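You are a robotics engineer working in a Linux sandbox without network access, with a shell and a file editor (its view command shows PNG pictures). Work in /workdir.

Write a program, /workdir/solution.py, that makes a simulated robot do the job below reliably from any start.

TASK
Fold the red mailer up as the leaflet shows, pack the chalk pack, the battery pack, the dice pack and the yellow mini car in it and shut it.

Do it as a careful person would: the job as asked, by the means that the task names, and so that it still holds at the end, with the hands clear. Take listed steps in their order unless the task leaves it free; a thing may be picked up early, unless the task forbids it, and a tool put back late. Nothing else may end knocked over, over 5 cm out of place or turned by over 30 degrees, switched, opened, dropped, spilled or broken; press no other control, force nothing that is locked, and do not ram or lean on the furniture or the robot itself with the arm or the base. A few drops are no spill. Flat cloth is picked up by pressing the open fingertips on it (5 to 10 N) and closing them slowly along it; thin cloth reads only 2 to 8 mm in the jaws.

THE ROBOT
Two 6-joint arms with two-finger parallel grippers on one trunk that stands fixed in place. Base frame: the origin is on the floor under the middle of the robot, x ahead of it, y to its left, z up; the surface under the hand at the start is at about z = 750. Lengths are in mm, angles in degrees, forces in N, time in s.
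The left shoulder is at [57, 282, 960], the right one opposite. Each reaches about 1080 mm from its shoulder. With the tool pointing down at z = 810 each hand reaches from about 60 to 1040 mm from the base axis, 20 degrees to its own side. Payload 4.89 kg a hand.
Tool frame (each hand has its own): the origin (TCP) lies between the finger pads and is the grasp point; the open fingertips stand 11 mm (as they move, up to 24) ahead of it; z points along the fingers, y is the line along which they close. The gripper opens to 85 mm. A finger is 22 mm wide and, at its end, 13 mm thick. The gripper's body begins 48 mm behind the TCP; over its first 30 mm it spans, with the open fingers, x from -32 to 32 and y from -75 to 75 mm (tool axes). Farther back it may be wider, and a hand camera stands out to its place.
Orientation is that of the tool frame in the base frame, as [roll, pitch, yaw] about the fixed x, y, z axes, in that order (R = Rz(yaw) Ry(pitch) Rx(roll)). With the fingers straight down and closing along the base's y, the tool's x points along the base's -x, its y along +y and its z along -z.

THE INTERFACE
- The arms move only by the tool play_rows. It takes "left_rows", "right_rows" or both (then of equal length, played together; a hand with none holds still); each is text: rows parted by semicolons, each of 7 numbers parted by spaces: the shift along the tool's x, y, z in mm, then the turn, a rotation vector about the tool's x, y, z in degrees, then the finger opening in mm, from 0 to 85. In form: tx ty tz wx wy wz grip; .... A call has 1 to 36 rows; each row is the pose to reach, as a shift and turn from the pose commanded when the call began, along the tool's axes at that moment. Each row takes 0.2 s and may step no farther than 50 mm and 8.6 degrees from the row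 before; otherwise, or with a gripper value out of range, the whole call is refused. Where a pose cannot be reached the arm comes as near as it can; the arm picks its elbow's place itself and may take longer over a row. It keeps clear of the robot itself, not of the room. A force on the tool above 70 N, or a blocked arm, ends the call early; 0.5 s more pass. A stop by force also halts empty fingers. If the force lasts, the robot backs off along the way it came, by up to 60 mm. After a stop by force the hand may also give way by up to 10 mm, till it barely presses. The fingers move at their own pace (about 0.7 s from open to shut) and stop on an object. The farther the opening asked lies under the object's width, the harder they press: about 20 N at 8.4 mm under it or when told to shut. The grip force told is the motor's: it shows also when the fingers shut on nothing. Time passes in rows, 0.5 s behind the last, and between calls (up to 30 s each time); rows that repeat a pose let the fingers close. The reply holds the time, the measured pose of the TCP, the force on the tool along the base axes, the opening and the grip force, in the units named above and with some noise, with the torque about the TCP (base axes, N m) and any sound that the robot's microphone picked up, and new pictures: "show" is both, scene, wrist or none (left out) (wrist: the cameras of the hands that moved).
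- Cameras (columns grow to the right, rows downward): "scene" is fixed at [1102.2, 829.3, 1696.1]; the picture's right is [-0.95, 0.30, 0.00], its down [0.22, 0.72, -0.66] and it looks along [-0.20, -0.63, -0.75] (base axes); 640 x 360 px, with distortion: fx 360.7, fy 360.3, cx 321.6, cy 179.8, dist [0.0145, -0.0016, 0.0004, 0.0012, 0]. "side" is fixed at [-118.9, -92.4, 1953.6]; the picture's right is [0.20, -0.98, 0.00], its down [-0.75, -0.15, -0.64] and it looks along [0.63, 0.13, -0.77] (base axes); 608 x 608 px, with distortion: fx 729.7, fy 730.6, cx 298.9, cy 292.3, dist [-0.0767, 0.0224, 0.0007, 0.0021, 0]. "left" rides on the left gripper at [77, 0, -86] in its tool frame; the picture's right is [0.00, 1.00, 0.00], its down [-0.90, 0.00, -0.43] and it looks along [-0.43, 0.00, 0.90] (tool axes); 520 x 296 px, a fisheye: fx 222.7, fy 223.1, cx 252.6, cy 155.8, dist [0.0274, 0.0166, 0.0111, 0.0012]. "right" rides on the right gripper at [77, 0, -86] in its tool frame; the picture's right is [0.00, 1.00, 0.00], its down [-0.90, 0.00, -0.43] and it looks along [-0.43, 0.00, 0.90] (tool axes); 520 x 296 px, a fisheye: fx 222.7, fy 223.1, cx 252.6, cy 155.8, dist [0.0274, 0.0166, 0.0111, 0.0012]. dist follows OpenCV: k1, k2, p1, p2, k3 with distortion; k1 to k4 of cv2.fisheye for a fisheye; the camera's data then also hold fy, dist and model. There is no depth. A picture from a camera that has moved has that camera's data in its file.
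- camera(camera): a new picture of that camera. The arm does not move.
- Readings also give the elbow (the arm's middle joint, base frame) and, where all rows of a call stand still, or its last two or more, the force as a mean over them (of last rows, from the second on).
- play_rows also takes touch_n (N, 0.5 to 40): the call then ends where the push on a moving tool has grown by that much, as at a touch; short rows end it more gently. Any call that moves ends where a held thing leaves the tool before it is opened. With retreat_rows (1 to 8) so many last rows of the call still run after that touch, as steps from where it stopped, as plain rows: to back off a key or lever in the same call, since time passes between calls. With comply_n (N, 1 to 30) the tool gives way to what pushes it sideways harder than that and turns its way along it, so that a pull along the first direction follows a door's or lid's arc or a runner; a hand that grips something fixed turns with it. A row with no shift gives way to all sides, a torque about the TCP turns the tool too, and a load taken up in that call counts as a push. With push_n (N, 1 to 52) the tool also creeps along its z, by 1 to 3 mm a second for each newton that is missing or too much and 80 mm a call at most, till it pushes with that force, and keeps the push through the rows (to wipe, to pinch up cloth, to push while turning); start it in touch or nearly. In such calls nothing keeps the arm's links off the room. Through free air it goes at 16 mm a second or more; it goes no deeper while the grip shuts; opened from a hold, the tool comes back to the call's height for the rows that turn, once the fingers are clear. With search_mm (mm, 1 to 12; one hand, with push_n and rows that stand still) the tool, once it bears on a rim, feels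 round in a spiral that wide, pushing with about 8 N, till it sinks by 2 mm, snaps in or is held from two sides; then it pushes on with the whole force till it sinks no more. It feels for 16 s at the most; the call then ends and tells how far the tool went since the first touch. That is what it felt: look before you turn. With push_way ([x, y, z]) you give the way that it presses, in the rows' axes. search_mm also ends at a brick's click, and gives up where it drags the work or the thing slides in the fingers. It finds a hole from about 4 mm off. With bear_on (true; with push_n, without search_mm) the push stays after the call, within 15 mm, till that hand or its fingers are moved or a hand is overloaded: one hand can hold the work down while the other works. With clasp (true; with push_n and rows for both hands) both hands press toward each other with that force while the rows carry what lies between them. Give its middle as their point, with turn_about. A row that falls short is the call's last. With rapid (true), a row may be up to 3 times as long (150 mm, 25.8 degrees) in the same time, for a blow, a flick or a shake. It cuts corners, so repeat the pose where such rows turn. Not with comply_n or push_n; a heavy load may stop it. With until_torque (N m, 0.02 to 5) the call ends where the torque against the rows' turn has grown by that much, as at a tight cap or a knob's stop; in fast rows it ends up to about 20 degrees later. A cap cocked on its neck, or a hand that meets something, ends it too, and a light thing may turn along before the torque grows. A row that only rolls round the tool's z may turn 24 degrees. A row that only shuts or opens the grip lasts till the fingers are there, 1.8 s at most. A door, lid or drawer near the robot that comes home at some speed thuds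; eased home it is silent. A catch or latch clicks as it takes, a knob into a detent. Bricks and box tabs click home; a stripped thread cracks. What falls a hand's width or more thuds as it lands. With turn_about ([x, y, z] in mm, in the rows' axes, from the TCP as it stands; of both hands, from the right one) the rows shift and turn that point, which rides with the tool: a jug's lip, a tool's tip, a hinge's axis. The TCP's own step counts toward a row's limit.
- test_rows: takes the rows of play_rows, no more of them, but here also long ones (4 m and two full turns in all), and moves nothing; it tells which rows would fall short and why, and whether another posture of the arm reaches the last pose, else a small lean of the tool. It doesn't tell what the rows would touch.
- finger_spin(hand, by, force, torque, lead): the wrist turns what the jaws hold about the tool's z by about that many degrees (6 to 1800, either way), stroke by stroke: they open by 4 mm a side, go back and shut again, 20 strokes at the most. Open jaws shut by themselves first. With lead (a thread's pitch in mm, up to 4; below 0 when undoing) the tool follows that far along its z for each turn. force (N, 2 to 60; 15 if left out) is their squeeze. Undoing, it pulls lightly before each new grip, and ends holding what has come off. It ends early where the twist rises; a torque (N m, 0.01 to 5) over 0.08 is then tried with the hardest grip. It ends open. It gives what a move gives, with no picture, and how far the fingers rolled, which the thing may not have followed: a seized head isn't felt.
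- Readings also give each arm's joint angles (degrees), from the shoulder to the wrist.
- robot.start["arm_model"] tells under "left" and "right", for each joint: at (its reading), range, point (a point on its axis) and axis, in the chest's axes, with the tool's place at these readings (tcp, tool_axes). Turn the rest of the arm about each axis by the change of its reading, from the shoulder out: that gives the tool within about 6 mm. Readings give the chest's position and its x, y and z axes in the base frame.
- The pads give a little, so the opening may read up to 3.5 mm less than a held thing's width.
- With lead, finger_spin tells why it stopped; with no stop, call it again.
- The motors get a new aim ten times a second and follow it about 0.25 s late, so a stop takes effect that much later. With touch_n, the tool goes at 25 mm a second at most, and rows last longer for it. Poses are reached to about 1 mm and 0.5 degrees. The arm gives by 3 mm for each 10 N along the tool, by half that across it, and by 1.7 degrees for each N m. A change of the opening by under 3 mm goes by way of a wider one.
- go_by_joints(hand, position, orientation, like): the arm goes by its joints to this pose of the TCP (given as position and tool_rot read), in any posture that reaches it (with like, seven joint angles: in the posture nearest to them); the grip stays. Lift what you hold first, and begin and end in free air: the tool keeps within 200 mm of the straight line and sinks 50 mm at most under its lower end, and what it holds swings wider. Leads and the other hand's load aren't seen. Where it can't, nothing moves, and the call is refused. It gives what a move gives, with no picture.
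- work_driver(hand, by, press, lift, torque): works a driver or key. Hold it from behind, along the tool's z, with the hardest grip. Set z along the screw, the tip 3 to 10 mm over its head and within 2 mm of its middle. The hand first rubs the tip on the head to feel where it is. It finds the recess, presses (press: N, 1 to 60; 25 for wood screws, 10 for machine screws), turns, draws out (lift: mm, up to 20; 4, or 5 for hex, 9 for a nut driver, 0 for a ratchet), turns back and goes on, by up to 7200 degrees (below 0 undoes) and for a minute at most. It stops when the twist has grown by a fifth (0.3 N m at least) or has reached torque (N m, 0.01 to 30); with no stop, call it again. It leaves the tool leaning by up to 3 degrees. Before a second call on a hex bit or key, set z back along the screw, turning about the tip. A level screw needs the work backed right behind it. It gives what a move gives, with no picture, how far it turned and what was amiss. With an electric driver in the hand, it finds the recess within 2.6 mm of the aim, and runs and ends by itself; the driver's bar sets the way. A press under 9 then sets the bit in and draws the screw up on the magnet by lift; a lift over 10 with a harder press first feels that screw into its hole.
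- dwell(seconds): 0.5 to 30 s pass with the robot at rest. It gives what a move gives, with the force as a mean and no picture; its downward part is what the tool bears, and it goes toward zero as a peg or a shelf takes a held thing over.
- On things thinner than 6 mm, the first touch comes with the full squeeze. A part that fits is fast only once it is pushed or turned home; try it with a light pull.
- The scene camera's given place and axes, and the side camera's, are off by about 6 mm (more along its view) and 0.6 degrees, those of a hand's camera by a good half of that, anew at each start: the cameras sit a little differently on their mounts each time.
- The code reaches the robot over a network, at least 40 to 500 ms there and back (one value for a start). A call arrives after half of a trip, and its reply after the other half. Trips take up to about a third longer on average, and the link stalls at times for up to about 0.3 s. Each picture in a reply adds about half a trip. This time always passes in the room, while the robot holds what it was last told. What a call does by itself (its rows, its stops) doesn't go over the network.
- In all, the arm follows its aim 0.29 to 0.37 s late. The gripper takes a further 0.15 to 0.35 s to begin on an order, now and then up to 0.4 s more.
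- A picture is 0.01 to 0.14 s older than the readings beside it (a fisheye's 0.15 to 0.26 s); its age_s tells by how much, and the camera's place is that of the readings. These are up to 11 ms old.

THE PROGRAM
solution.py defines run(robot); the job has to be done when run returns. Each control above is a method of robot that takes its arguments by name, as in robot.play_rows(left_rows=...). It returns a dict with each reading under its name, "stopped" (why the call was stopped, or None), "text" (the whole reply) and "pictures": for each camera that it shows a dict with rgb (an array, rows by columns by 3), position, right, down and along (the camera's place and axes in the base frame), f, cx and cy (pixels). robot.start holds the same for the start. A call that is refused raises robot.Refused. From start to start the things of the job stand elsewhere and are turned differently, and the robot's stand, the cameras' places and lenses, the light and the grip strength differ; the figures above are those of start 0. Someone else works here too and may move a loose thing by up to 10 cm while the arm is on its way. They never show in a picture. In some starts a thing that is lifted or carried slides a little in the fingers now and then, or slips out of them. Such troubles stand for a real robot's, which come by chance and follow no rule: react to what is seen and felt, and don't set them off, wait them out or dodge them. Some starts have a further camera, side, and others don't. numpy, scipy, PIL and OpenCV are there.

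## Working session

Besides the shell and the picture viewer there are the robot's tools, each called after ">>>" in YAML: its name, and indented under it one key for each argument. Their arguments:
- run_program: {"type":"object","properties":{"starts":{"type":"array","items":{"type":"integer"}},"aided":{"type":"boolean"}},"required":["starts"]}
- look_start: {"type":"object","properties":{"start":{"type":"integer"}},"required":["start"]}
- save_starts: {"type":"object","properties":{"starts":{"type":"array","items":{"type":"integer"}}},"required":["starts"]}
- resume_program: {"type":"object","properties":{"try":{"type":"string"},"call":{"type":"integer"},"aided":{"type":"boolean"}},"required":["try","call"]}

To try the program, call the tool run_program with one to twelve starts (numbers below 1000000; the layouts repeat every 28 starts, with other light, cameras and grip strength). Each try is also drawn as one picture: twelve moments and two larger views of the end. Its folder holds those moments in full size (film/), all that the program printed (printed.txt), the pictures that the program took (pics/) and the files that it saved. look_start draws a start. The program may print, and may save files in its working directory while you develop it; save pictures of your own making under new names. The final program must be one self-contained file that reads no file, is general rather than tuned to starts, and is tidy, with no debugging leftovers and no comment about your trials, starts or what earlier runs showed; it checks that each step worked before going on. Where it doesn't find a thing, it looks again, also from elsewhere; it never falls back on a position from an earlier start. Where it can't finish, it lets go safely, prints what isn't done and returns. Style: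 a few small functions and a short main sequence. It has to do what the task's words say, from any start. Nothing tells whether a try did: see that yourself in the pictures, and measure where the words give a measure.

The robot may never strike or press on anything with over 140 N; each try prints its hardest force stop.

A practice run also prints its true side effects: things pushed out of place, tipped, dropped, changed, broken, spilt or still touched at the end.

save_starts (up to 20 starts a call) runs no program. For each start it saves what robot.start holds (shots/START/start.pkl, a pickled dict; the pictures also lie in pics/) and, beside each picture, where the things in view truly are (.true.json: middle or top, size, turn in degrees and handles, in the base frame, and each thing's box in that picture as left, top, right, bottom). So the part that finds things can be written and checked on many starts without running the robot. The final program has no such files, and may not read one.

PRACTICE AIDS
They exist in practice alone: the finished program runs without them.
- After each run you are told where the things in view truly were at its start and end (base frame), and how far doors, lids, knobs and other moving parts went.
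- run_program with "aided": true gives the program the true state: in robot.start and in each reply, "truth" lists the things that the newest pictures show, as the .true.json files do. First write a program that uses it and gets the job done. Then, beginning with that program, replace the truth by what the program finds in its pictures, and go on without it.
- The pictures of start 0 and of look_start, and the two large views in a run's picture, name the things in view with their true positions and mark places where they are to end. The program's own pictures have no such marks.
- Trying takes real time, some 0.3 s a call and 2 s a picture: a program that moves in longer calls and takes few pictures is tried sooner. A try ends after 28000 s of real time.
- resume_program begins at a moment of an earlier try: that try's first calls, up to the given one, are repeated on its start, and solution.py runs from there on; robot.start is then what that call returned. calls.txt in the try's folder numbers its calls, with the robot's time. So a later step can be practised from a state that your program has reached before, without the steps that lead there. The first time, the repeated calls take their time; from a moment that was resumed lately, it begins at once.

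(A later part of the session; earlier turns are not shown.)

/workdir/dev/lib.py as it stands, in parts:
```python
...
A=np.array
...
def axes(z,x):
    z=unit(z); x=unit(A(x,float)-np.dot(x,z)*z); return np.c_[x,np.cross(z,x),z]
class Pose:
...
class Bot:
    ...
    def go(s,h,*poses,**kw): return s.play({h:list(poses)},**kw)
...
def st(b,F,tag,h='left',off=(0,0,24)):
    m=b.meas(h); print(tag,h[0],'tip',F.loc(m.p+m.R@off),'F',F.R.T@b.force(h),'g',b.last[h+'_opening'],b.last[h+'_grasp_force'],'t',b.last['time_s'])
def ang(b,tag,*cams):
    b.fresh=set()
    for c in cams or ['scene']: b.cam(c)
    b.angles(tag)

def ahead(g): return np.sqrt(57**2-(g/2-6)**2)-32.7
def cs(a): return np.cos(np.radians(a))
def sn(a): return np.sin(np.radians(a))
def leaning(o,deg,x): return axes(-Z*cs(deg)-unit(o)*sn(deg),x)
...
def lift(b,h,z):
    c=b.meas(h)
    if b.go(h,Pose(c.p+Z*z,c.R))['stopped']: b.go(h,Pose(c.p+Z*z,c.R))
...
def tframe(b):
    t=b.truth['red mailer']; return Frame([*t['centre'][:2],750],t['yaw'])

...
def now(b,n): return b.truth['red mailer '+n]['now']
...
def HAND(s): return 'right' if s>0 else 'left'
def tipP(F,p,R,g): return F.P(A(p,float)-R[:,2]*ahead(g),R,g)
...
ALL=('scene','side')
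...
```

```bash
cd /workdir/dev; cat mk.sh; cat lib.py; cat e15.py; cat kin.py; cat vis.py
```

```text
#!/bin/bash
cd /workdir/dev; cat lib.py "$@" > ../solution.py; python3 -m py_compile ../solution.py && echo ok
import re, numpy as np, cv2, pickle, time
from scipy.spatial.transform import Rotation as Rot
np.set_printoptions(precision=1,suppress=True,linewidth=200)
A=np.array
def unit(v): v=A(v,float); return v/np.linalg.norm(v)
def rot(axis,deg): return Rot.from_rotvec(unit(axis)*np.radians(deg)).as_matrix()
X,Y,Z=np.eye(3)
def axes(z,x):
    z=unit(z); x=unit(A(x,float)-np.dot(x,z)*z); return np.c_[x,np.cross(z,x),z]
class Pose:
    def __init__(s,p,R,g=None): s.p=A(p,float); s.R=A(R,float); s.g=g
class Bot:
    def __init__(s,robot):
        s.r=robot; s.last=robot.start; s.cmd={}; s.truth={}; s.fresh=set(); s.carrying=False; s.n=0
        s.absorb(robot.start)
        for h in('left','right'):
            s.sync(h); s.cmd[h].g=float(np.clip(s.last[h+'_opening'],0,85))
    def absorb(s,rep):
        s.last={**s.last,**rep}
        for t in rep.get('truth') or []: s.truth[t['name']]=t; s.fresh.add(t['name'])
        return rep
    def meas(s,h): return Pose(s.last[h+'_position'],Rot.from_euler('xyz',s.last[h+'_tool_rot'],degrees=True).as_matrix())
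    def sync(s,h):
        g=s.cmd[h].g if h in s.cmd else None
        m=s.meas(h); f=m.R.T@s.force(h)
        if np.linalg.norm(f)>2.5: m.p=m.p-m.R@(f*[.17,.17,.3])
        s.cmd[h]=m; s.cmd[h].g=g
    def force(s,h): return A(s.last[h+'_wrist_force'])
    def play(s,paths,mm=45,deg=8,hold=0,**kw):
        """paths: hand -> list of Pose (same length); interpolated."""
        hs=list(paths); cur={h:s.cmd[h] for h in hs}; rows=[]
        for i in range(len(paths[hs[0]])):
            n=1; seg={}
            for h in hs:
                a,b=cur[h],paths[h][i]
                b=Pose(b.p,b.R,a.g if b.g is None else b.g)
                w=Rot.from_matrix(a.R.T@b.R).as_rotvec()
                n=max(n,int(np.ceil(np.linalg.norm(b.p-a.p)/mm)),int(np.ceil(np.degrees(np.linalg.norm(w))/deg)))
                seg[h]=(a,b,w); cur[h]=b
            for k in range(1,n+1):
                t=k/n
                rows.append({h:Pose(a.p+t*(b.p-a.p),a.R@Rot.from_rotvec(t*w).as_matrix(),a.g+t*(b.g-a.g)) for h,(a,b,w) in seg.items()})
        rows+=[rows[-1]]*hold
        show=kw.pop('show',None)
        while rows:
            n=1
            while n<min(36,len(rows)) and all(Rot.from_matrix(s.cmd[h].R.T@rows[n][h].R).magnitude()<2.6 for h in hs): n+=1
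            chunk,rows=rows[:n],rows[n:]; a=dict(kw)
            if 'way' in a: a['push_way']=[float(v) for v in s.cmd[hs[0]].R.T@unit(a.pop('way'))]
            for h in hs:
                c=s.cmd[h]
                a[h+'_rows']='; '.join(' '.join('%.2f'%v for v in[*(c.R.T@(r[h].p-c.p)),*Rot.from_matrix(c.R.T@r[h].R).as_rotvec(degrees=True),np.clip(r[h].g,0,85)]) for r in chunk)
            if show and not rows: a['show']=show
            rep=s.absorb(s.r.play_rows(**a)); s.n+=1
            for h in hs: s.cmd[h]=chunk[-1][h]
            if rep['stopped'] or 'push_n' in kw:
                for h in hs: s.sync(h)
            if rep['stopped'] and 'held thing left' in rep['stopped'] and not s.carrying:
                k=int(re.search(r'row (\d+)',rep['stopped']).group(1))-1; print('   (left)')
                rest=chunk[k:]+rows
                return s.play({h:[r[h] for r in rest] for h in hs},show=show,**kw)
            if rep['stopped']:
                if 'touch_n' not in kw: raise RuntimeError(rep['stopped'])
                break
        for l in rep['text'].split('\n'):
            if not l.startswith(('time_s','left_','right_','chest','stops so','hardest')) and 'joints allow' not in l and 'changed by as much' not in l: print('   |',l[:300])
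        return rep
    def go(s,h,*poses,**kw): return s.play({h:list(poses)},**kw)
    def grip(s,h,g,**kw):
        c=s.cmd[h]; return s.go(h,Pose(c.p,c.R,g),**kw)
    def fine(s,h,P,n=2,**kw):
        s.go(h,P,**kw)
        for i in range(n):
            if np.linalg.norm(s.meas(h).p-P.p)<0.4: break
            s.sync(h); s.go(h,P,hold=1)
    def cam(s,name):
        rep=s.absorb(s.r.camera(camera=name)); return rep['pictures'][name]
    def angles(s,tag=''):
        if tag in('','top','rest','over'): return
        m=s.truth['red mailer']; print(tag,' '.join('%s=%.0f'%(''.join(w[0] for w in k[11:].split()),t['now']) for k,t in sorted(s.truth.items()) if 'now' in t and k in s.fresh), *m['centre'],m['yaw'],m['tilt'])
class Frame:
    def __init__(s,c,yaw): s.c=A(c,float); s.yaw=yaw; s.R=rot(Z,yaw)
    def P(s,p,R,g=None): return Pose(s.c+s.R@A(p,float),s.R@R,g)
    def tip(s,p,R,g=None,off=(0,0,24)): return s.P(A(p,float)-R@A(off,float),R,g)
    def loc(s,p): return s.R.T@(A(p,float)-s.c)
def truth_frame(b):
    t=b.truth['red mailer']; return Frame([*t['centre'][:2],750],t['yaw'])
def save(name,o): pickle.dump(o,open(name+'.pkl','wb'))

def st(b,F,tag,h='left',off=(0,0,24)):
    m=b.meas(h); print(tag,h[0],'tip',F.loc(m.p+m.R@off),'F',F.R.T@b.force(h),'g',b.last[h+'_opening'],b.last[h+'_grasp_force'],'t',b.last['time_s'])
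def ang(b,tag,*cams):
    b.fresh=set()
    for c in cams or ['scene']: b.cam(c)
    b.angles(tag)

def ahead(g): return np.sqrt(57**2-(g/2-6)**2)-32.7
def cs(a): return np.cos(np.radians(a))
def sn(a): return np.sin(np.radians(a))
def leaning(o,deg,x): return axes(-Z*cs(deg)-unit(o)*sn(deg),x)
def pad(F,p,o,lean,g,cam,back=0):
    """outer finger: point `back` behind its pad's end at p"""
    R=leaning(o,lean,cam); out=unit(o)*cs(lean)-Z*sn(lean)
    return F.P(A(p,float)-R[:,2]*ahead(g)-out*(g/2+back),R,g)
def padtip(b,F,h,o):
    m=b.meas(h); g=b.last[h+'_opening']; y=m.R[:,1]*np.sign(m.R[:,1]@(F.R@o))
    return F.loc(m.p+m.R[:,2]*ahead(min(g,85))+y*g/2)
def sp(b,F,h,o,tag):
    if tag not in('table','edge','top','over'): print(tag,'pad',padtip(b,F,h,o),'F',F.R.T@b.force(h),'g',b.last[h+'_opening'],'t',b.last['time_s'])
def holder(F,x,y,az,lean,z,g=50,flip=1):
    o=A([cs(az),sn(az),0]); R=leaning(o,lean,o*flip)
    return F.P(A([x,y,z+3+11*sn(lean)])-R[:,2]*ahead(g),R,g)
def hold(b,F,h,x,y,az,lean,g=50,flip=1,N=40):
    b.go(h,holder(F,x,y,az,lean,130,g,flip),holder(F,x,y,az,lean,5,g,flip))
    b.go(h,b.cmd[h],hold=7,push_n=N,bear_on=True,way=-Z); st(b,F,'hold',h,(0,0,ahead(g)))
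def bite1(b,F,h,edge,o,r,cam,top=36,N=7,comp=2.5,grow=0):
    edge=A(edge,float); o=unit(o)
    P=lambda p,l=2.5: pad(F,p,o,l,85,cam)
    b.go(h,P(edge+7*o+Z*90),P(edge+7*o+Z*15),P(edge+6*o+Z*4))
    b.go(h,b.cmd[h],hold=5,push_n=4); sp(b,F,h,o,'table')
    m=b.meas(h); b.go(h,Pose(m.p-F.R@o*2,m.R))
    b.go(h,b.cmd[h],hold=6,push_n=N,way=-F.R@o); sp(b,F,h,o,'edge')
    c=b.cmd[h]; up=lambda z,d: Pose(c.p+Z*z-F.R@o*d,c.R)
    b.go(h,up(1,comp/2),up(4,comp),*[up(r*sn(a)+2,comp+grow*a+r*(1-cs(a))) for a in np.linspace(0,top,8)[1:]]); sp(b,F,h,o,'top')
    return padtip(b,F,h,o)
def lift(b,h,z):
    c=b.meas(h)
    if b.go(h,Pose(c.p+Z*z,c.R))['stopped']: b.go(h,Pose(c.p+Z*z,c.R))
def polar(F,H,o,cam,g,back=0):
    def f(a,r,l,side=0):
        p=A(H,float)+(unit(o)*cs(a)+Z*sn(a))*r+side*np.cross(Z,o)
        return pad(F,p,o,l,g,cam,back)
    return f
def tframe(b):
    t=b.truth['red mailer']; return Frame([*t['centre'][:2],750],t['yaw'])

def drag(b,h,F,G,N=15,at=(0,-8),cam=-Y):
    R=axes(-Z,cam); p=A([*at,3.])
    T=lambda F,z: F.P(p+Z*(z+11),R,85)
    b.go(h,T(F,130),T(F,4)); b.go(h,b.cmd[h],hold=6,push_n=N); st(b,F,'press',h,(0,0,11))
    c=b.cmd[h]; z=c.p[2]-T(F,0).p[2]; dy=(G.yaw-F.yaw+180)%360-180
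    n=int(max(abs(dy)/4,np.linalg.norm(G.c-F.c)/10))+1
    b.go(h,*[T(Frame(F.c+(G.c-F.c)*k/n,F.yaw+dy*k/n),z) for k in range(1,n+1)]); st(b,G,'dragged',h,(0,0,11)); print(b.last[h+'_wrist_torque'])
    lift(b,h,8); lift(b,h,120)

def pry(b,F,h,edge,o,r,cam,top,l0=2.5,l1=2.5,comp=2.5,grow=0,N=6,leave=True):
    edge=A(edge,float); o=unit(o)
    P=lambda p,l=l0: pad(F,p,o,l,85,cam)
    b.go(h,P(edge+8*o+Z*70),P(edge+8*o+Z*15),P(edge+7*o+Z*(4+13*sn(l0))))
    b.go(h,b.cmd[h],hold=5,push_n=4,way=-Z); sp(b,F,h,o,'table')
    m=b.meas(h); b.go(h,Pose(m.p-F.R@o*2,m.R))
    b.go(h,b.cmd[h],hold=6,push_n=N,way=-F.R@o); sp(b,F,h,o,'edge')
    c=b.cmd[h]; p0=F.loc(c.p+c.R[:,2]*ahead(85)+c.R[:,1]*np.sign(c.R[:,1]@(F.R@o))*42.5); H=p0-o*r
    at=lambda a,d: P(H+Z*2+(o*cs(a)+Z*sn(a))*(r-d),l0+(l1-l0)*min(1,a/30))
    b.go(h,P(p0+Z-o*comp/2),*[at(a,min(13,comp+grow*a)) for a in np.linspace(100/r,top,2+int(top/6))]); sp(b,F,h,o,'top'); ang(b,'top')
    if leave:
        b.go(h,*[at(a,min(13,comp+grow*a)) for a in np.arange(top,top*.4,-8)],at(top*.4,-15),at(top*.4,-25),P(edge+15*o+Z*(r*sn(top*.5)+25))); ang(b,'rest')
def carry(b,h,F,G,th,x=0,cam=X):
    e=-Y*cs(th)+Z*sn(th); R=axes(-e,cam)
    T=lambda F,r,g,z=0: F.P(A([x,-56.6,1.5+z])+e*(r+ahead(g)),R,g)
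    b.go(h,T(F,130,24),T(F,70,24),T(F,30,24)); b.go(h,T(F,30,0),hold=2); print('pinch',b.last[h+'_opening'],b.last[h+'_grasp_force'],b.force(h))
    dy=(G.yaw-F.yaw+180)%360-180; n=int(max(abs(dy)/2.5,np.linalg.norm(G.c-F.c)/8))+1
    b.go(h,*[T(Frame(F.c+(G.c-F.c)*k,F.yaw+dy*k),30,0,2) for k in (1-np.cos(np.linspace(0,np.pi,n+1)))/2],T(G,30,0))
    b.go(h,T(G,30,24),hold=2); b.go(h,T(G,70,24),T(G,130,24))
def rest(b,h):
    c=b.cmd[h]; b.go(h,Pose([*c.p[:2],max(c.p[2],1000)],c.R),Pose([480,380 if h=='left' else -250,1050],axes(-Z,-X)))
def unhold(b,h):
    lift(b,h,8); c=b.cmd[h]; b.go(h,Pose(c.p-c.R[:,2]*130,c.R))

def now(b,n): return b.truth['red mailer '+n]['now']
def scoop(b,F,h,edge,o,r,cam,top,leave=True,l1=30):
    edge=A(edge,float); o=unit(o); H=edge-o*r
    P=lambda p,l=15: pad(F,p,o,l,85,cam)
    b.go(h,P(edge+10*o+Z*60),P(edge+9*o+Z*6))
    b.go(h,b.cmd[h],hold=5,push_n=3,way=-Z); sp(b,F,h,o,'table')
    def at(a,d=0):
        z=r*np.radians(a)
        return P(H+Z*2+(o*cs(a)+Z*sn(a))*(r-d-np.interp(z,[0,5,15,30,50],[3,5,8,11,13])),np.interp(z,[0,15],[15,l1]))
    b.go(h,at(0,-6),at(0),*[at(a) for a in np.linspace(250/r,top,2+int(top/7))]); sp(b,F,h,o,'top'); ang(b,'top')
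    if leave:
        b.go(h,*[at(a) for a in np.arange(top,top*.3,-8)],at(top*.3,-25),at(top*.3,-35),P(edge+20*o+Z*(r*sn(top*.5)+25))); ang(b,'rest')

def HAND(s): return 'right' if s>0 else 'left'
def tipP(F,p,R,g): return F.P(A(p,float)-R[:,2]*ahead(g),R,g)
def press(b,F,h,p,R,N=40,g=0):
    p=A([*p,3.]); b.go(h,tipP(F,p-R[:,2]*170,R,g),tipP(F,p+Z*7,R,g))
    b.go(h,b.cmd[h],hold=7,push_n=N,bear_on=True,way=-Z); st(b,F,'hold',h,(0,0,ahead(g)))
def hold_side(b,F,s,y=-13): press(b,F,HAND(s),(55*s,y),leaning(s*X,10,s*X))
def away(b,F,s):
    h=HAND(s); c=b.cmd[h]; b.go(h,tipP(F,[230*s,-60,190],c.R.copy() if 0 else F.R.T@c.R,c.g))
def front_over(b,F,top=158,T=20):
    press(b,F,'left',(-50,22),leaning(-X,20,-Y))
    h='right'; P=polar(F,[45,-56.6,0],-Y,X,0,-11); L=lambda a: min(42,max(0,42-(a-80)*.6))
    b.go(h,P(45,200,42),P(32,100,42),P(25,50,42))
    b.go(h,*[P(a,46,L(a)) for a in (*range(40,top,12),top)]); sp(b,F,h,-Y,'over'); ang(b,'over')
    b.r.dwell(seconds=T)
    b.go(h,*[P(a,46,L(a)) for a in (145,135,120,105,90,72)],P(70,130,42)); ang(b,'rest')
def ear(b,F,s,e,top=155,T=15):
    h=HAND(s); R=rot(X,10)@leaning(s*X,40,-Y); H=A([100*s,56.6*e,17])
    def P(a,r=34):
        d=s*X*cs(a)-e*Y*sn(a); n=e*Y*cs(a)+s*X*sn(a)
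        return tipP(F,H+d*r+n*13,R,0)
    up=lambda p,k: Pose(p.p-p.R[:,2]*k,p.R,p.g)
    b.go(h,up(P(-40),120),P(-40),*[P(a) for a in (*range(-25,top,15),top)]); st(b,F,'ear',h); ang(b,'ear','scene','side')
    b.r.dwell(seconds=T)
    b.go(h,*[P(a) for a in (*range(top-15,60,-15),60)],up(P(60),120)); ang(b,'rest','scene','side')

def ear(b,F,s,e,top=150,T=5):
    h=HAND(s); R=rot(X,10)@leaning(s*X,40,-Y); H=A([100*s,56.6*e,14])
    def P(a,r=34):
        d=s*X*cs(a)-e*Y*sn(a); n=e*Y*cs(a)+s*X*sn(a)
        return tipP(F,H+d*r+n*13,R,0)
    Q=lambda x,y,z: tipP(F,[s*x,e*y,z],R,0)
    b.go(h,Q(215,60,110),Q(195,115,70),Q(137,112,14),Q(137,75,14),*[P(a) for a in (*range(45,top,15),top)],mm=25); st(b,F,'ear',h)
    b.r.dwell(seconds=T)
    b.go(h,*[P(a) for a in (*range(top-15,60,-15),60)],Q(215,30,110)); ang(b,'rest',h,'scene','side')
def roll(b,F,s):
    h=HAND(s); o=s*X
    M=lambda x,z,l,g: tipP(F,[s*x,0,z],leaning(o,l,-Y),g)
    b.go(h,M(260,110,45,35),M(225,45,45,35),M(165,75,45,35),M(125,80,45,35),mm=20); st(b,F,'r1',h); ang(b,'r1','scene','side')
    b.go(h,M(100,68,42,35),M(92,55,38,35),mm=8); st(b,F,'r2',h); ang(b,'r2','scene','side')
    b.go(h,M(90,40,20,35),M(90,25,5,30),mm=8); st(b,F,'r3',h); ang(b,'r3','scene','side')
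    b.go(h,M(94,22,0,20),M(97,22,0,14),M(99,22,0,8),M(99.5,22,0,0),hold=4); st(b,F,'r4',h); ang(b,'r4','scene','side')
    b.go(h,M(99,22,0,25),hold=2); b.go(h,M(99,100,0,25),M(200,150,20,25)); ang(b,'r5',h,'scene','side')

ALL=('scene','side')
def roll(b,F,s):
    h=HAND(s); o=s*X
    M=lambda x,z,l,g: tipP(F,[s*x,0,z],leaning(o,l,-Y),g)
    b.go(h,M(260,110,45,35),M(225,45,45,35),M(165,75,45,35),M(125,80,45,35),mm=20)
    b.go(h,M(100,68,42,35),M(92,55,38,35),M(90,40,20,35),M(90,25,5,30),M(92,16,0,26),M(95,8,0,20),mm=8); st(b,F,'a',h); ang(b,'a',*ALL)
    b.go(h,M(97,8,0,14),M(99,8,0,8),M(99.5,8,0,0),hold=8); st(b,F,'b',h); ang(b,'b',*ALL)
    if b.last[h+'_opening']>10:
        b.go(h,M(101,8,0,0),M(103,8,0,0),hold=4); st(b,F,'c',h); ang(b,'c',*ALL); b.go(h,M(99,8,0,0))
    b.go(h,M(99,8,0,25),hold=2); b.go(h,M(99,100,0,25),M(200,150,20,25)); ang(b,'r5',h,*ALL)
def step2(b,F,G):
    hold(b,F,'right',40,10,50,30)
    pry(b,F,'left',[-40,-115.1,0],-Y,58.5,X,30)
    F=tframe(b); scoop(b,F,'left',[-40,-115.1,0],-Y,58.5,X,95)
    unhold(b,'right'); ang(b,'free'); F=tframe(b)
    hold(b,F,'left',30,-30,-90,42)
    h='right'; o=Y; cam=X
    pry(b,F,h,[117,211,0],o,157,cam,28,grow=.12)
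    F=tframe(b); scoop(b,F,h,[117,212.5,0],o,156,cam,60); assert now(b,'back wall')>10
    F=tframe(b)
    P=polar(F,[117,56.6,0],o,cam,0,-11); L=lambda a: max(0,42-(a-80)*.6)
    b.go(h,P(30,200,15),P(8,180,15))
    b.go(h,P(8,150,15),P(20,143,25),P(35,138,30),P(50,136,35),P(65,134,40),P(80,132,42),P(82,120,42,50),P(85,80,42,50),P(88,48,38,50),mm=20)
    b.go(h,*[P(a,46,L(a),50) for a in (100,110,120,130,140,150,158,164,170)]); sp(b,F,h,o,'over'); ang(b,'over')
    b.r.dwell(seconds=15)
    b.go(h,*[P(a,46,L(a),50) for a in (160,150,140,130,120,110,100,90,80,72)],P(65,100,45,50),P(60,170,30,50)); ang(b,'rest')
    unhold(b,'left'); rest(b,'right'); ang(b,'free',*ALL)
    F=tframe(b)
    carry(b,'left',F,G,now(b,'front wall'),-35,X); ang(b,'dragged',*ALL)
    F=tframe(b)
    b.go('left',tipP(F,[-120,-60,220],leaning(-X,20,-Y),0))
    front_over(b,F,top=164,T=10); unhold(b,'left'); ang(b,'free',*ALL)
def side(b,s):
    F=tframe(b); h=HAND(s)
    hold_side(b,F,-s); ear(b,F,s,-1); ear(b,F,s,1)
    F=tframe(b); pry(b,F,h,[225.5*s,0,0],X*s,122,-Y,28,grow=.12)
    F=tframe(b); scoop(b,F,h,[225.5*s,0,0],X*s,122,-Y,90)
    roll(b,F,s); unhold(b,HAND(-s)); away(b,F,-s); ang(b,'free',*ALL)

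def pry(b,F,h,edge,o,r,cam,top,comp=4.2,grow=0):
    edge=A(edge,float); o=unit(o); ow=F.R@o
    P=lambda p: pad(F,p,o,2.5,85,cam)
    b.go(h,P(edge+8*o+Z*70),P(edge+8*o+Z*15),P(edge+7*o+Z*4.5))
    b.go(h,b.cmd[h],hold=5,push_n=4,way=-Z); c=b.cmd[h]
    b.go(h,*[Pose(c.p-ow*k,c.R) for k in range(2,20,2)],touch_n=7); c=b.cmd[h]; e=padtip(b,F,h,o)
    at=lambda a,d: Pose(c.p+Z*(2+r*sn(a))-ow*(d+r*(1-cs(a))),c.R)
    b.go(h,Pose(c.p-ow*comp,c.R),Pose(c.p-ow*comp+Z,c.R),*[at(a,comp+grow*a) for a in np.linspace(100/r,top,2+int(top/6))]); print('edge %.1f z %.1f'%((e-edge)@o,e[2]),end=' '); sp(b,F,h,o,'nip')
    b.go(h,*[at(a,comp+grow*a) for a in np.arange(top,top*.4,-8)],at(top*.4,-15),at(top*.4,-25),P(edge+15*o+Z*(r*sn(top*.5)+25))); ang(b,'rest')

def roll(b,F,s):
    h=HAND(s); o=s*X
    M=lambda x,z,l,g: tipP(F,[s*x,0,z],leaning(o,l,-Y),g)
    b.go(h,M(260,110,45,35),M(225,45,45,35),M(165,75,45,35),M(125,80,45,35),mm=20)
    b.go(h,M(100,68,42,35),M(92,55,38,35),M(90,40,20,35),M(88,22,5,36),M(88,6,0,36),mm=8); st(b,F,'a',h); ang(b,'a',*ALL)
    b.go(h,*[M(105.5-g/2,6+(36-g)*.15,0,g) for g in range(33,8,-3)],M(100,10,0,0),hold=6); st(b,F,'b',h); ang(b,'b',*ALL)
    b.go(h,M(100,8,0,0),M(100,6,0,0),M(100,4,0,0),hold=2); st(b,F,'c',h); ang(b,'c',*ALL)
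    b.go(h,M(100,5,0,25),hold=3); b.go(h,M(100,72,0,25)); b.go(h,M(100,72,0,0),hold=3); b.go(h,M(100,65,0,0))
    b.go(h,b.cmd[h],hold=8,push_n=15); st(b,F,'top',h)
    b.go(h,M(100,100,0,0),M(200,150,20,25)); ang(b,'r5',h,*ALL)

LOG=open('log.txt','w')
def print(*a,**k):
    import builtins; builtins.print(*a,**k,file=LOG,flush=True)
def pry(b,F,h,edge,o,r,cam,top,grow=0):
    edge=A(edge,float); o=unit(o); ow=F.R@o
    P=lambda p: pad(F,p,o,2.5,85,cam)
    b.go(h,P(edge+8*o+Z*70),P(edge+8*o+Z*15))
    for k in range(4):
        b.go(h,P(edge+8*o+Z*12),P(edge+7*o+Z*4.5))
        b.go(h,b.cmd[h],hold=5,push_n=4,way=-Z); c=b.cmd[h]
        b.go(h,*[Pose(c.p-ow*k,c.R) for k in range(2,20,2)],touch_n=7); c=b.cmd[h]; e=padtip(b,F,h,o)
        at=lambda a,d: Pose(c.p+Z*(2+r*sn(a))-ow*(d+r*(1-cs(a))),c.R)
        comp=4; s=''
        for i in range(3):
            b.go(h,Pose(c.p-ow*comp,c.R),hold=1); f=b.force(h)@ow; s+=' %.1f'%f
            if f>9.5: break
            comp+=np.clip((11.5-f)/2.5,1,3)
        b.go(h,Pose(c.p-ow*comp+Z,c.R),at(100/r,comp),at(250/r,comp+.3),at(400/r,comp+.6)); f=b.force(h)@ow
        print('edge %.1f z %.1f comp %.1f'%((e-edge)@o,e[2],comp),s,'lift %.1f'%f)
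        if f>3.5: break
        b.go(h,at(400/r,-8))
    b.go(h,*[at(a,comp+grow*a) for a in np.linspace(650/r,top,2+int(top/7))]); sp(b,F,h,o,'nip')
    b.go(h,*[at(a,comp+grow*a) for a in np.arange(top,top*.4,-8)],at(top*.4,-15),at(top*.4,-25),P(edge+15*o+Z*(r*sn(top*.5)+25))); ang(b,'nipped')
def roll(b,F,s):
    h=HAND(s); o=s*X
    M=lambda x,z,l,g: tipP(F,[s*x,0,z],leaning(o,l,-Y),g)
    b.go(h,M(260,110,45,35),M(225,45,45,35),M(165,75,45,35),M(125,80,45,35),mm=20)
    b.go(h,M(100,68,42,35),M(92,55,38,35),M(90,40,20,35),M(88,22,5,36),M(88,6,0,36),mm=8); st(b,F,'a',h)
    b.go(h,*[M(105.5-g/2,6+(36-g)*.15,0,g) for g in range(33,8,-3)],M(100,10,0,0),hold=6); st(b,F,'b',h); ang(b,'b',*ALL)
    b.go(h,M(100,8,0,22),hold=3); b.go(h,M(100,72,0,22)); b.go(h,M(100,72,0,0),hold=3); b.go(h,M(100,65,0,0))
    b.go(h,b.cmd[h],hold=8,push_n=20); st(b,F,'top',h)
    b.go(h,M(100,100,0,0),M(200,150,20,25))
def run(robot):
    b=Bot(robot); F=Frame([685,70,750],-166)
    step2(b,F,Frame([640,130,750],-85)); side(b,1); side(b,-1)
def arm(h,p,R):
    """joint angles and link points of an arm whose TCP is at p, R"""
    k=1 if h=='right' else -1; B=A([60,-420*k,960.]); z=R[:,2]; W2=p-242*z; d=(W2-B)[:2]; r=np.hypot(*d)
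    if r<140: return None
    az=np.degrees(np.arctan2(d[1],d[0])-k*np.arcsin(134/r)); e=A([cs(az),sn(az),0]); m=k*np.cross(Z,e)
    pitch=np.degrees(np.arctan2(z@e,-z[2])); a5=e*cs(pitch)+Z*sn(pitch); W1=W2-100*a5
    u,v=(W1-B)@e,(W1-B)[2]; L=np.hypot(u,v); c=(L*L-425**2-392.2**2)/(2*425*392.2)
    if c>1: return None
    bend=np.degrees(np.arccos(c)); sh=np.degrees(np.arctan2(u,v)-np.arctan2(392.2*sn(bend),425+392.2*cs(bend)))
    roll=np.degrees(np.arctan2(-R[:,0]@np.cross(z,a5),-R[:,0]@a5))
    E=B+425*(e*sn(sh)+Z*cs(sh))
    return A([az*k,sh,bend,sh+bend+pitch,np.degrees(np.arccos(z@m)),roll]),dict(B=B,E=E,W1=W1,W2=W2,m=m)
import numpy as np, cv2
def project(c,P):
    P=np.asarray(P,float); d=P-np.asarray(c['position']); x=d@c['right']; y=d@c['down']; z=d@c['along']; k=c['dist']
    if c['model']=='fisheye':
        r=np.hypot(x,y)+1e-9; t=np.arctan2(r,z); s=t*(1+k[0]*t**2+k[1]*t**4+k[2]*t**6+k[3]*t**8)/r; u,v=x*s,y*s
    else:
        x=x/z;y=y/z; r2=x*x+y*y; s=1+k[0]*r2+k[1]*r2**2+k[4]*r2**3
        u=x*s+2*k[2]*x*y+k[3]*(r2+2*x*x); v=y*s+k[2]*(r2+2*y*y)+2*k[3]*x*y
    return np.stack([c['f']*u+c['cx'],c['fy']*v+c['cy']],-1)
def ortho(c,ctr,yaw,x0,x1,y0,y1,z,s=3):
    a=np.radians(yaw); xs,ys=np.meshgrid(np.arange(x0,x1,1/s),np.arange(y1,y0,-1/s))
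    P=np.stack([ctr[0]+xs*np.cos(a)-ys*np.sin(a),ctr[1]+xs*np.sin(a)+ys*np.cos(a),xs*0+z],-1)
    uv=project(c,P).astype(np.float32)
    return cv2.remap(c['rgb'],uv[...,0],uv[...,1],cv2.INTER_CUBIC)
```

```bash
cd /workdir/dev; cat e16.py; echo ------; cat e17.py; ls -la; cat ../runs/033_start47/log.txt | tail -40; ls ../runs/033_start47; tail -5 ../runs/033_start47/calls.txt
```

```text
def run(robot):
    b=Bot(robot); F=tframe(b); h='left'; o=-Y; cam=X; out=open('log.txt','w')
    hold(b,F,'right',40,10,50,30)
    def S():
        p=padtip(b,F,h,o); f=F.R.T@b.force(h); return '(%.1f %.1f|%.1f %.1f)'%(p[1]+115.1,p[2],-f[1],f[2])
    for rep in range(3):
      for v in 'ABCDE':
        ang(b,'',); F=tframe(b); edge=A([-40,-115.1,0]); l0=2.5
        P=lambda p,l=l0: pad(F,p,o,l,85,cam); ow=F.R@o; log=v+' '
        b.go(h,P(edge+8*o+Z*25),P(edge+7*o+Z*4.5))
        b.go(h,b.cmd[h],hold=5,push_n=4,way=-Z); log+=S()
        if v in 'AE':
            m=b.meas(h); b.go(h,Pose(m.p-ow*2,m.R)); b.go(h,b.cmd[h],hold=6,push_n=6,way=-ow)
        if v=='B':
            b.go(h,b.cmd[h],hold=9,push_n=9,way=-ow*cs(20)-Z*sn(20))
        if v=='C':
            c=b.cmd[h]; b.go(h,*[Pose(c.p-ow*k,c.R) for k in range(2,20,2)],touch_n=7)
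        if v=='D':
            c=b.cmd[h]; b.go(h,*[Pose(c.p-ow*k,c.R) for k in range(3,13,3)])
        log+=S(); c=b.cmd[h]
        up=lambda z,d: Pose(c.p+Z*z-ow*d,c.R)
        k=0 if v=='D' else 2.5
        if v=='E': b.go(h,up(0,k),up(12,k+1))
        else:
            b.go(h,up(1,k/2),up(3,k)); log+=S()
            b.go(h,up(7,k+.3),up(12,k+1))
        log+=S(); b.cam('scene'); log+=' fw=%.1f'%now(b,'front wall')
        b.go(h,up(3,0),up(3,-10),up(20,-10))
        out.write(log+'\n'); out.flush()
------
def run(robot):
    b=Bot(robot); F=tframe(b); h='right'
    b.go('left',Pose([400,400,1060],axes(-Z,-X)))
    for name,cam,gs,ls in (('y',Y,(0,35,85),(0,20,35,45,52,60,66)),('-x',-X,(0,85),(20,45,60,68)),('cam',X,(0,),(35,45,55,62))):
        for g in gs:
            s=''
            b.go(h,tipP(F,[-30,0,150],leaning(X,0,cam),g))
            for l in ls:
                R=leaning(X,l,cam); z0=(g/2+13)*sn(l)*(name=='y')+(14 if l<40 else 45)
                b.go(h,tipP(F,[-30,0,z0+10],R,g),tipP(F,[-30,0,z0],R,g))
                r=b.go(h,*[tipP(F,[-30,0,z],R,g) for z in np.arange(z0-3,-4,-3)],touch_n=3)
                m=b.meas(h); f=b.force(h); t=F.R.T@b.last[h+'_wrist_torque']
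                s+=' %d:%.1f'%(l,F.loc(m.p+m.R[:,2]*ahead(g))[2]-2.7); lift(b,h,30)
            print(name,g,s)
total 112
drwxr-xr-x 2 agent agent  4096 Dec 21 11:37 .
drwxr-xr-x 8 agent agent  4096 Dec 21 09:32 ..
-rw-r--r-- 1 agent agent   777 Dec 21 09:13 e1.py
-rw-r--r-- 1 agent agent  1220 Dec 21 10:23 e10.py
-rw-r--r-- 1 agent agent   646 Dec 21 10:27 e11.py
-rw-r--r-- 1 agent agent   751 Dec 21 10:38 e12.py
-rw-r--r-- 1 agent agent   988 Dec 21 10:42 e13.py
-rw-r--r-- 1 agent agent   582 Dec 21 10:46 e14.py
-rw-r--r-- 1 agent agent   124 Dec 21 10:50 e15.py
-rw-r--r-- 1 agent agent  1354 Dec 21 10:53 e16.py
-rw-r--r-- 1 agent agent   799 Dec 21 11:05 e17.py
-rw-r--r-- 1 agent agent  1159 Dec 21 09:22 e2.py
-rw-r--r-- 1 agent agent  1108 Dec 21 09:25 e3.py
-rw-r--r-- 1 agent agent   953 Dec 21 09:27 e4.py
-rw-r--r-- 1 agent agent  1367 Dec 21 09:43 e5.py
-rw-r--r-- 1 agent agent  1035 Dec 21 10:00 e6.py
-rw-r--r-- 1 agent agent   850 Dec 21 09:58 e7.py
-rw-r--r-- 1 agent agent  1048 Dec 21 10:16 e8.py
-rw-r--r-- 1 agent agent  1262 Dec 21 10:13 e9.py
-rw-r--r-- 1 agent agent   829 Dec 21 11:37 kin.py
-rw-r--r-- 1 agent agent 18099 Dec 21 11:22 lib.py
-rw-r--r-- 1 agent agent   642 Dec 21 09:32 maps.py
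-rwxr-xr-x 1 agent agent   111 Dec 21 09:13 mk.sh
-rw-r--r-- 1 agent agent   839 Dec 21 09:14 vis.py
hold r tip [39.   8.8  7.1] F [ 6.2  2.8 40.9] g 53.6 12.4 t 6.1
edge -0.1 z -0.1 comp 4.0  11.9 lift 12.0
nip pad [ -40.3 -106.    28.7] F [-1.4 -9.1 -0.1] g 85.5 t 20.6
nipped bw=0 fw=10 lfe=-0 low=0 l=-0 rbe=0 rfe=0 riw=-0 row=0 rwt=-0 686.0 70.0 751.0 -167.0 0
   (left)
free bw=0 fw=47 lfe=-0 low=0 lwt=0 rbe=0 rfe=0 rlw=0 row=0 rwt=-0 686.0 68.0 752.0 -167.0 0
hold l tip [ 27.9 -27.7   9.3] F [ 2.9 -1.9 40.5] g 52.4 8.9 t 47.5
edge 3.0 z 0.0 comp 4.0  12.0 lift 12.3
nip pad [116.7 189.7  75.1] F [2.4 6.6 2.2] g 85.5 t 61.9
nipped bw=-0 fw=47 lfe=-0 l=6 rbe=0 rfe=0 rlw=1 row=0 rwt=-0 tf=-0 686.0 68.0 751.0 -167.0 0
   (left)
free bw=93 fw=47 lfe=-0 low=0 l=-18 rfe=0 rlw=1 row=0 rwt=-0 tf=-0 686.0 70.0 751.0 -167.0 0
pinch 2.6 18.9 [-0.5 -0.2  0.9]
dragged bw=89 fw=46 lfe=-0 liw=-0 llw=0 low=0 lwt=-0 l=-18 rfe=0 row=0 640.0 130.0 751.0 -85.0 0
hold l tip [-49.3  21.8   2.9] F [ -0.8 -10.3  41.1] g 0.1 18.2 t 142.5
free bw=86 fw=94 lbe=-41 lfe=-39 llw=0 low=0 lwt=-0 l=-18 rfe=-39 tf=-0 641.0 132.0 751.0 -85.0 0
hold l tip [-55.5 -14.9   3.8] F [-1.3 -9.6 38.9] g 0.1 14.2 t 175.5
ear r tip [ 78.5 -28.3  14.4] F [-0.3  0.8 -0.5] g 0.3 19.6 t 182.9
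ear r tip [78.9 28.1 13.8] F [ 1.   0.1 -0.8] g 0.3 19.5 t 198.0
edge 0.9 z 0.0 comp 4.0  11.2 lift 9.8
nip pad [206.2  -0.8  57. ] F [ 3.7 -0.7  0.9] g 85.2 t 221.0
nipped bw=87 fw=88 lbe=-41 lfe=-38 low=0 rbe=85 rfe=90 riw=0 row=-0 rwt=5 643.0 132.0 751.0 -85.0 0
a r tip [88.2  0.3  6.3] F [-0.9 -0.   1.3] g 35.8 1.1 t 246.0
b r tip [100.3  -0.3   9.3] F [-3.2 -0.5 -2. ] g 9.0 23.9 t 250.2
b bw=87 fw=88 lbe=-41 lfe=-38 low=0 rbe=90 rfe=90 riw=109 row=90 rwt=71 643.0 132.0 751.0 -85.0 0
   | heard: click, click
top r tip [99.1  0.3 61.5] F [ 0.3 -6.  20.5] g 0.0 14.0 t 260.7
free lfe=-38 liw=-0 llw=0 lwt=-0 rbe=90 rfe=90 riw=93 rlw=1 row=90 rwt=86 642.0 132.0 751.0 -85.0 0
hold r tip [ 55.6 -13.8   3.9] F [  5.2 -10.3  39.4] g 0.0 14.1 t 275.2
ear l tip [-79.9 -30.4   9.9] F [-4.1  2.6  3.1] g 0.1 18.9 t 282.2
ear l tip [-79.8  25.8   9.8] F [-1.8 -0.6  2.5] g 0.1 18.8 t 298.3
edge 1.1 z -3.5 comp 4.0  10.5 lift 11.6
nip pad [-204.6   -2.5   55.2] F [-3.3  0.6  0.4] g 85.2 t 321.8
nipped bw=87 fw=88 liw=1 low=-0 lwt=7 rbe=90 rfe=90 riw=93 row=90 rwt=86 644.0 133.0 751.0 -84.0 0
a l tip [-87.4   0.5   7.1] F [-0.   0.8  0.8] g 35.5 1.5 t 344.8
b l tip [-100.4   -0.     8.4] F [-1.7  1.  -6. ] g 9.2 18.6 t 349.0
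b lbe=90 lfe=90 liw=109 low=90 lwt=71 rbe=90 rfe=90 riw=93 row=90 rwt=86 644.0 133.0 752.0 -84.0 0
   | heard: click, click
top l tip [-98.8   0.5  61.4] F [ 1.4 -4.3 18.5] g 0.0 14.2 t 359.3
free lbe=90 lfe=90 liw=90 llw=0 low=90 lwt=89 l=-18 rfe=90 rlw=1 row=90 rwt=86 644.0 132.0 751.0 -84.0 0
calls.txt
film
film.png
log.txt
pics
printed.txt
solution.py
157 363.1 s play_rows
158 365.6 s play_rows
159 367.4 s play_rows
160 367.6 s camera
161 368.0 s camera
```

View /workdir/runs/033_start47/film.png

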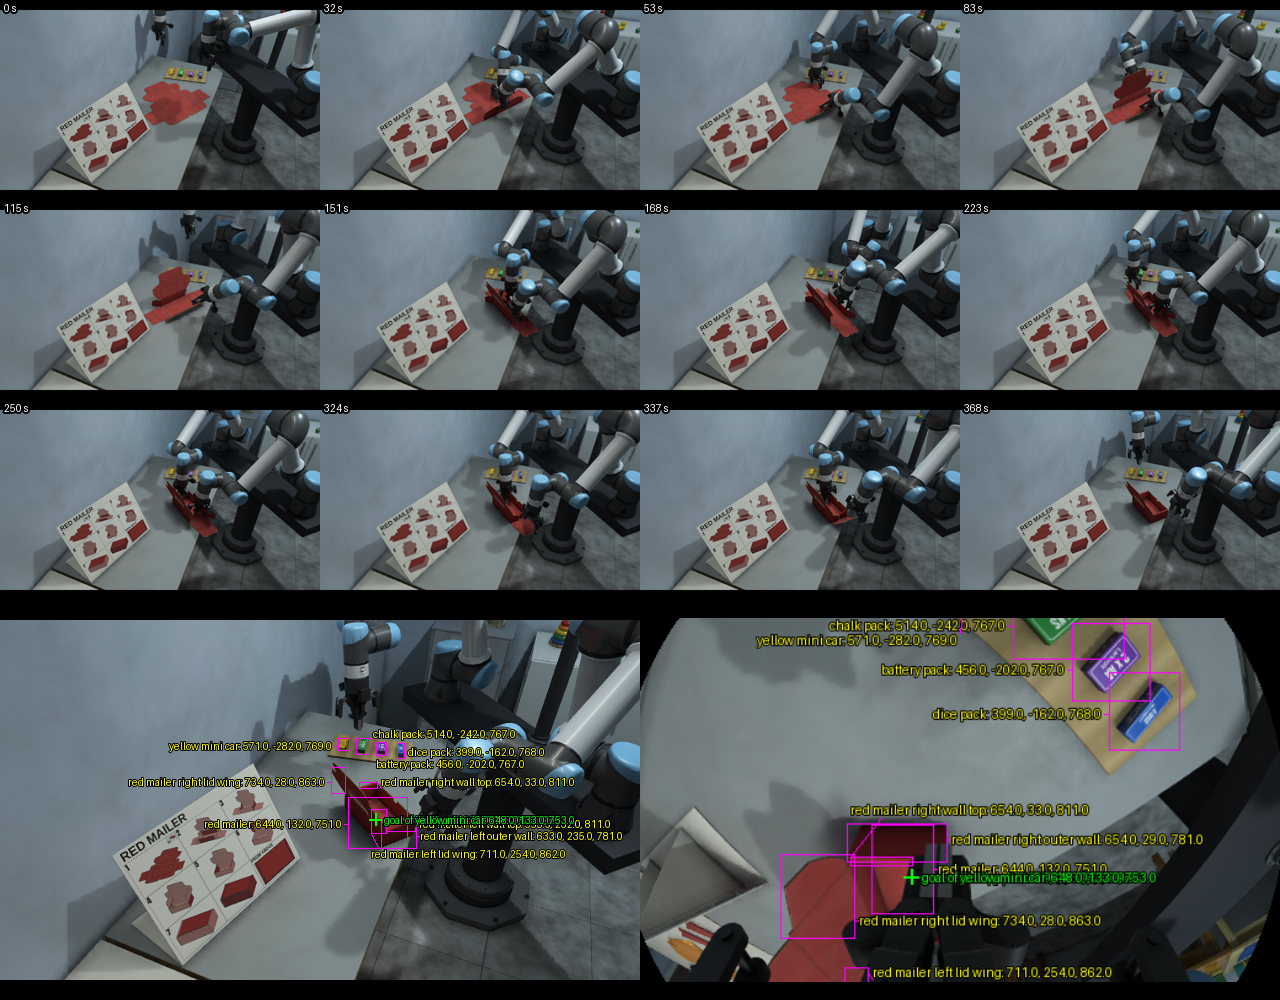

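View /workdir/pics/leaf.png

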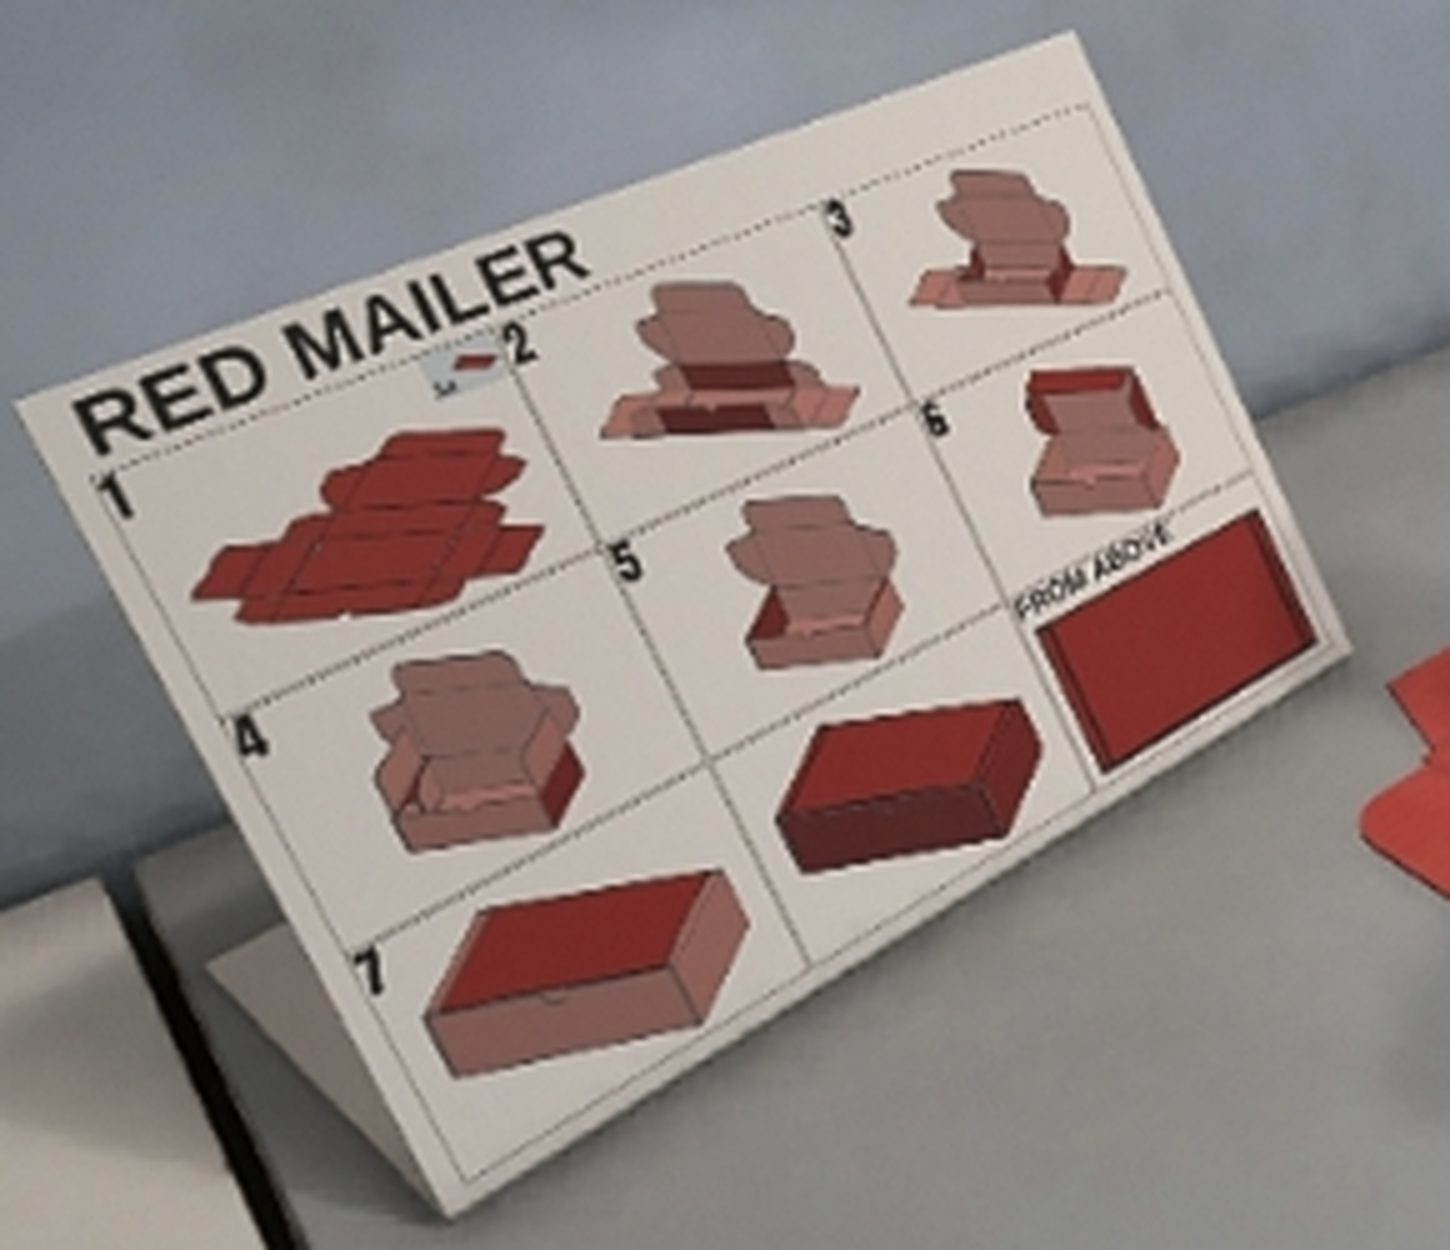

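```bash
cd /workdir/dev
cat > s6.py <<'E'
def hold_wall(b,F,s,y=-5,N=40,g=50):
    h=HAND(s); R=leaning(s*X,20,s*X); p=A([107*s,y,60.])
    b.go(h,tipP(F,p+[60*s,-20,110],R,g),tipP(F,p+Z*6,R,g))
    b.go(h,b.cmd[h],hold=7,push_n=N,bear_on=True,way=-Z); st(b,F,'hold',h,(0,0,ahead(g)))
def let_go(b,F,s):
    h=HAND(s); lift(b,h,8); c=b.cmd[h]; b.go(h,Pose(c.p+F.R@[70*s,-20,90],c.R))
def lidframe(bw,lam):
    return A([0,56.6+58.5*cs(bw),1.35+58.5*sn(bw)]),A([0,sn(lam),cs(lam)]),A([0,-cs(lam),sn(lam)])
def lidnow(b): return now(b,'back wall'),90-now(b,'back wall')-now(b,'lid')
def wing(b,F,s,T=5,gap=18):
    h=HAND(s); O,u,n=lidframe(*lidnow(b)); R=axes(-s*X*sn(50)-u*cs(50),s*X)
    P=lambda a,m,g=38,v=55: tipP(F,O+s*X*(91.8+a)+n*(m-g/2)+u*v,R,g)
    b.go(h,P(110,-10,38,110),P(70,-30),P(32,-28))
    b.go(h,P(30,-12),P(32,0),P(30,12),P(22,23),mm=8); st(b,F,'w1',h); ang(b,'w1',*ALL)
    b.go(h,P(12,27),P(0,27),P(-15,27),P(-30,27),mm=8); st(b,F,'w2',h); ang(b,'w2',*ALL)
    b.go(h,P(-30,gap-3,gap),hold=3); st(b,F,'w3',h); ang(b,'w3',*ALL)
    b.r.dwell(seconds=T)
    b.go(h,P(-30,27),P(-15,27),P(0,27),P(20,27),P(40,27),mm=8); b.go(h,P(110,27,38,110)); ang(b,'w4',h,*ALL)
def tuck(b,F,h,top=105,back=45,x=0,T=1):
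    bw,l0=lidnow(b)
    def P(t,lam,r=14,g=0):
        O,u,n=lidframe(bw,lam); d=u*cs(t)+n*sn(t); m=n*cs(t)-u*sn(t)
        return tipP(F,O+u*109.4+d*r+X*x,axes(-d,X if h=='right' else -X),g)
    b.go(h,P(0,l0,110,36),P(0,l0,60,36),P(0,l0,22,36)); b.go(h,P(0,l0,22),hold=3); st(b,F,'t0',h)
    K=np.linspace(0,1,16)
    b.go(h,*[P(top*k,l0+(back-l0)*k,22) for k in K]); st(b,F,'t1',h); ang(b,'t1',*ALL)
    b.r.dwell(seconds=T)
    b.go(h,*[P(top-45*k,back-12*k,22) for k in K[::2]]); st(b,F,'t2',h)
    b.go(h,P(top-45,back-12,22,30),hold=3); b.go(h,P(top-45,back-12,110,30)); ang(b,'t3',h,*ALL)
E
cat > e18.py <<'E'
def run(robot):
    b=Bot(robot); b.cmd['left'].g=25; b.cmd['right'].g=0; ang(b,'s',*ALL); F=tframe(b)
    b.truth.setdefault('red mailer back wall',{'now':87}); b.truth.setdefault('red mailer lid',{'now':-18})
    hold_wall(b,F,1); wing(b,F,-1); let_go(b,F,1); ang(b,'free',*ALL); F=tframe(b)
    hold_wall(b,F,-1); wing(b,F,1); tuck(b,F,'right'); let_go(b,F,-1); ang(b,'free',*ALL)
E
./mk.sh s6.py e18.py
```

```text
ok
```

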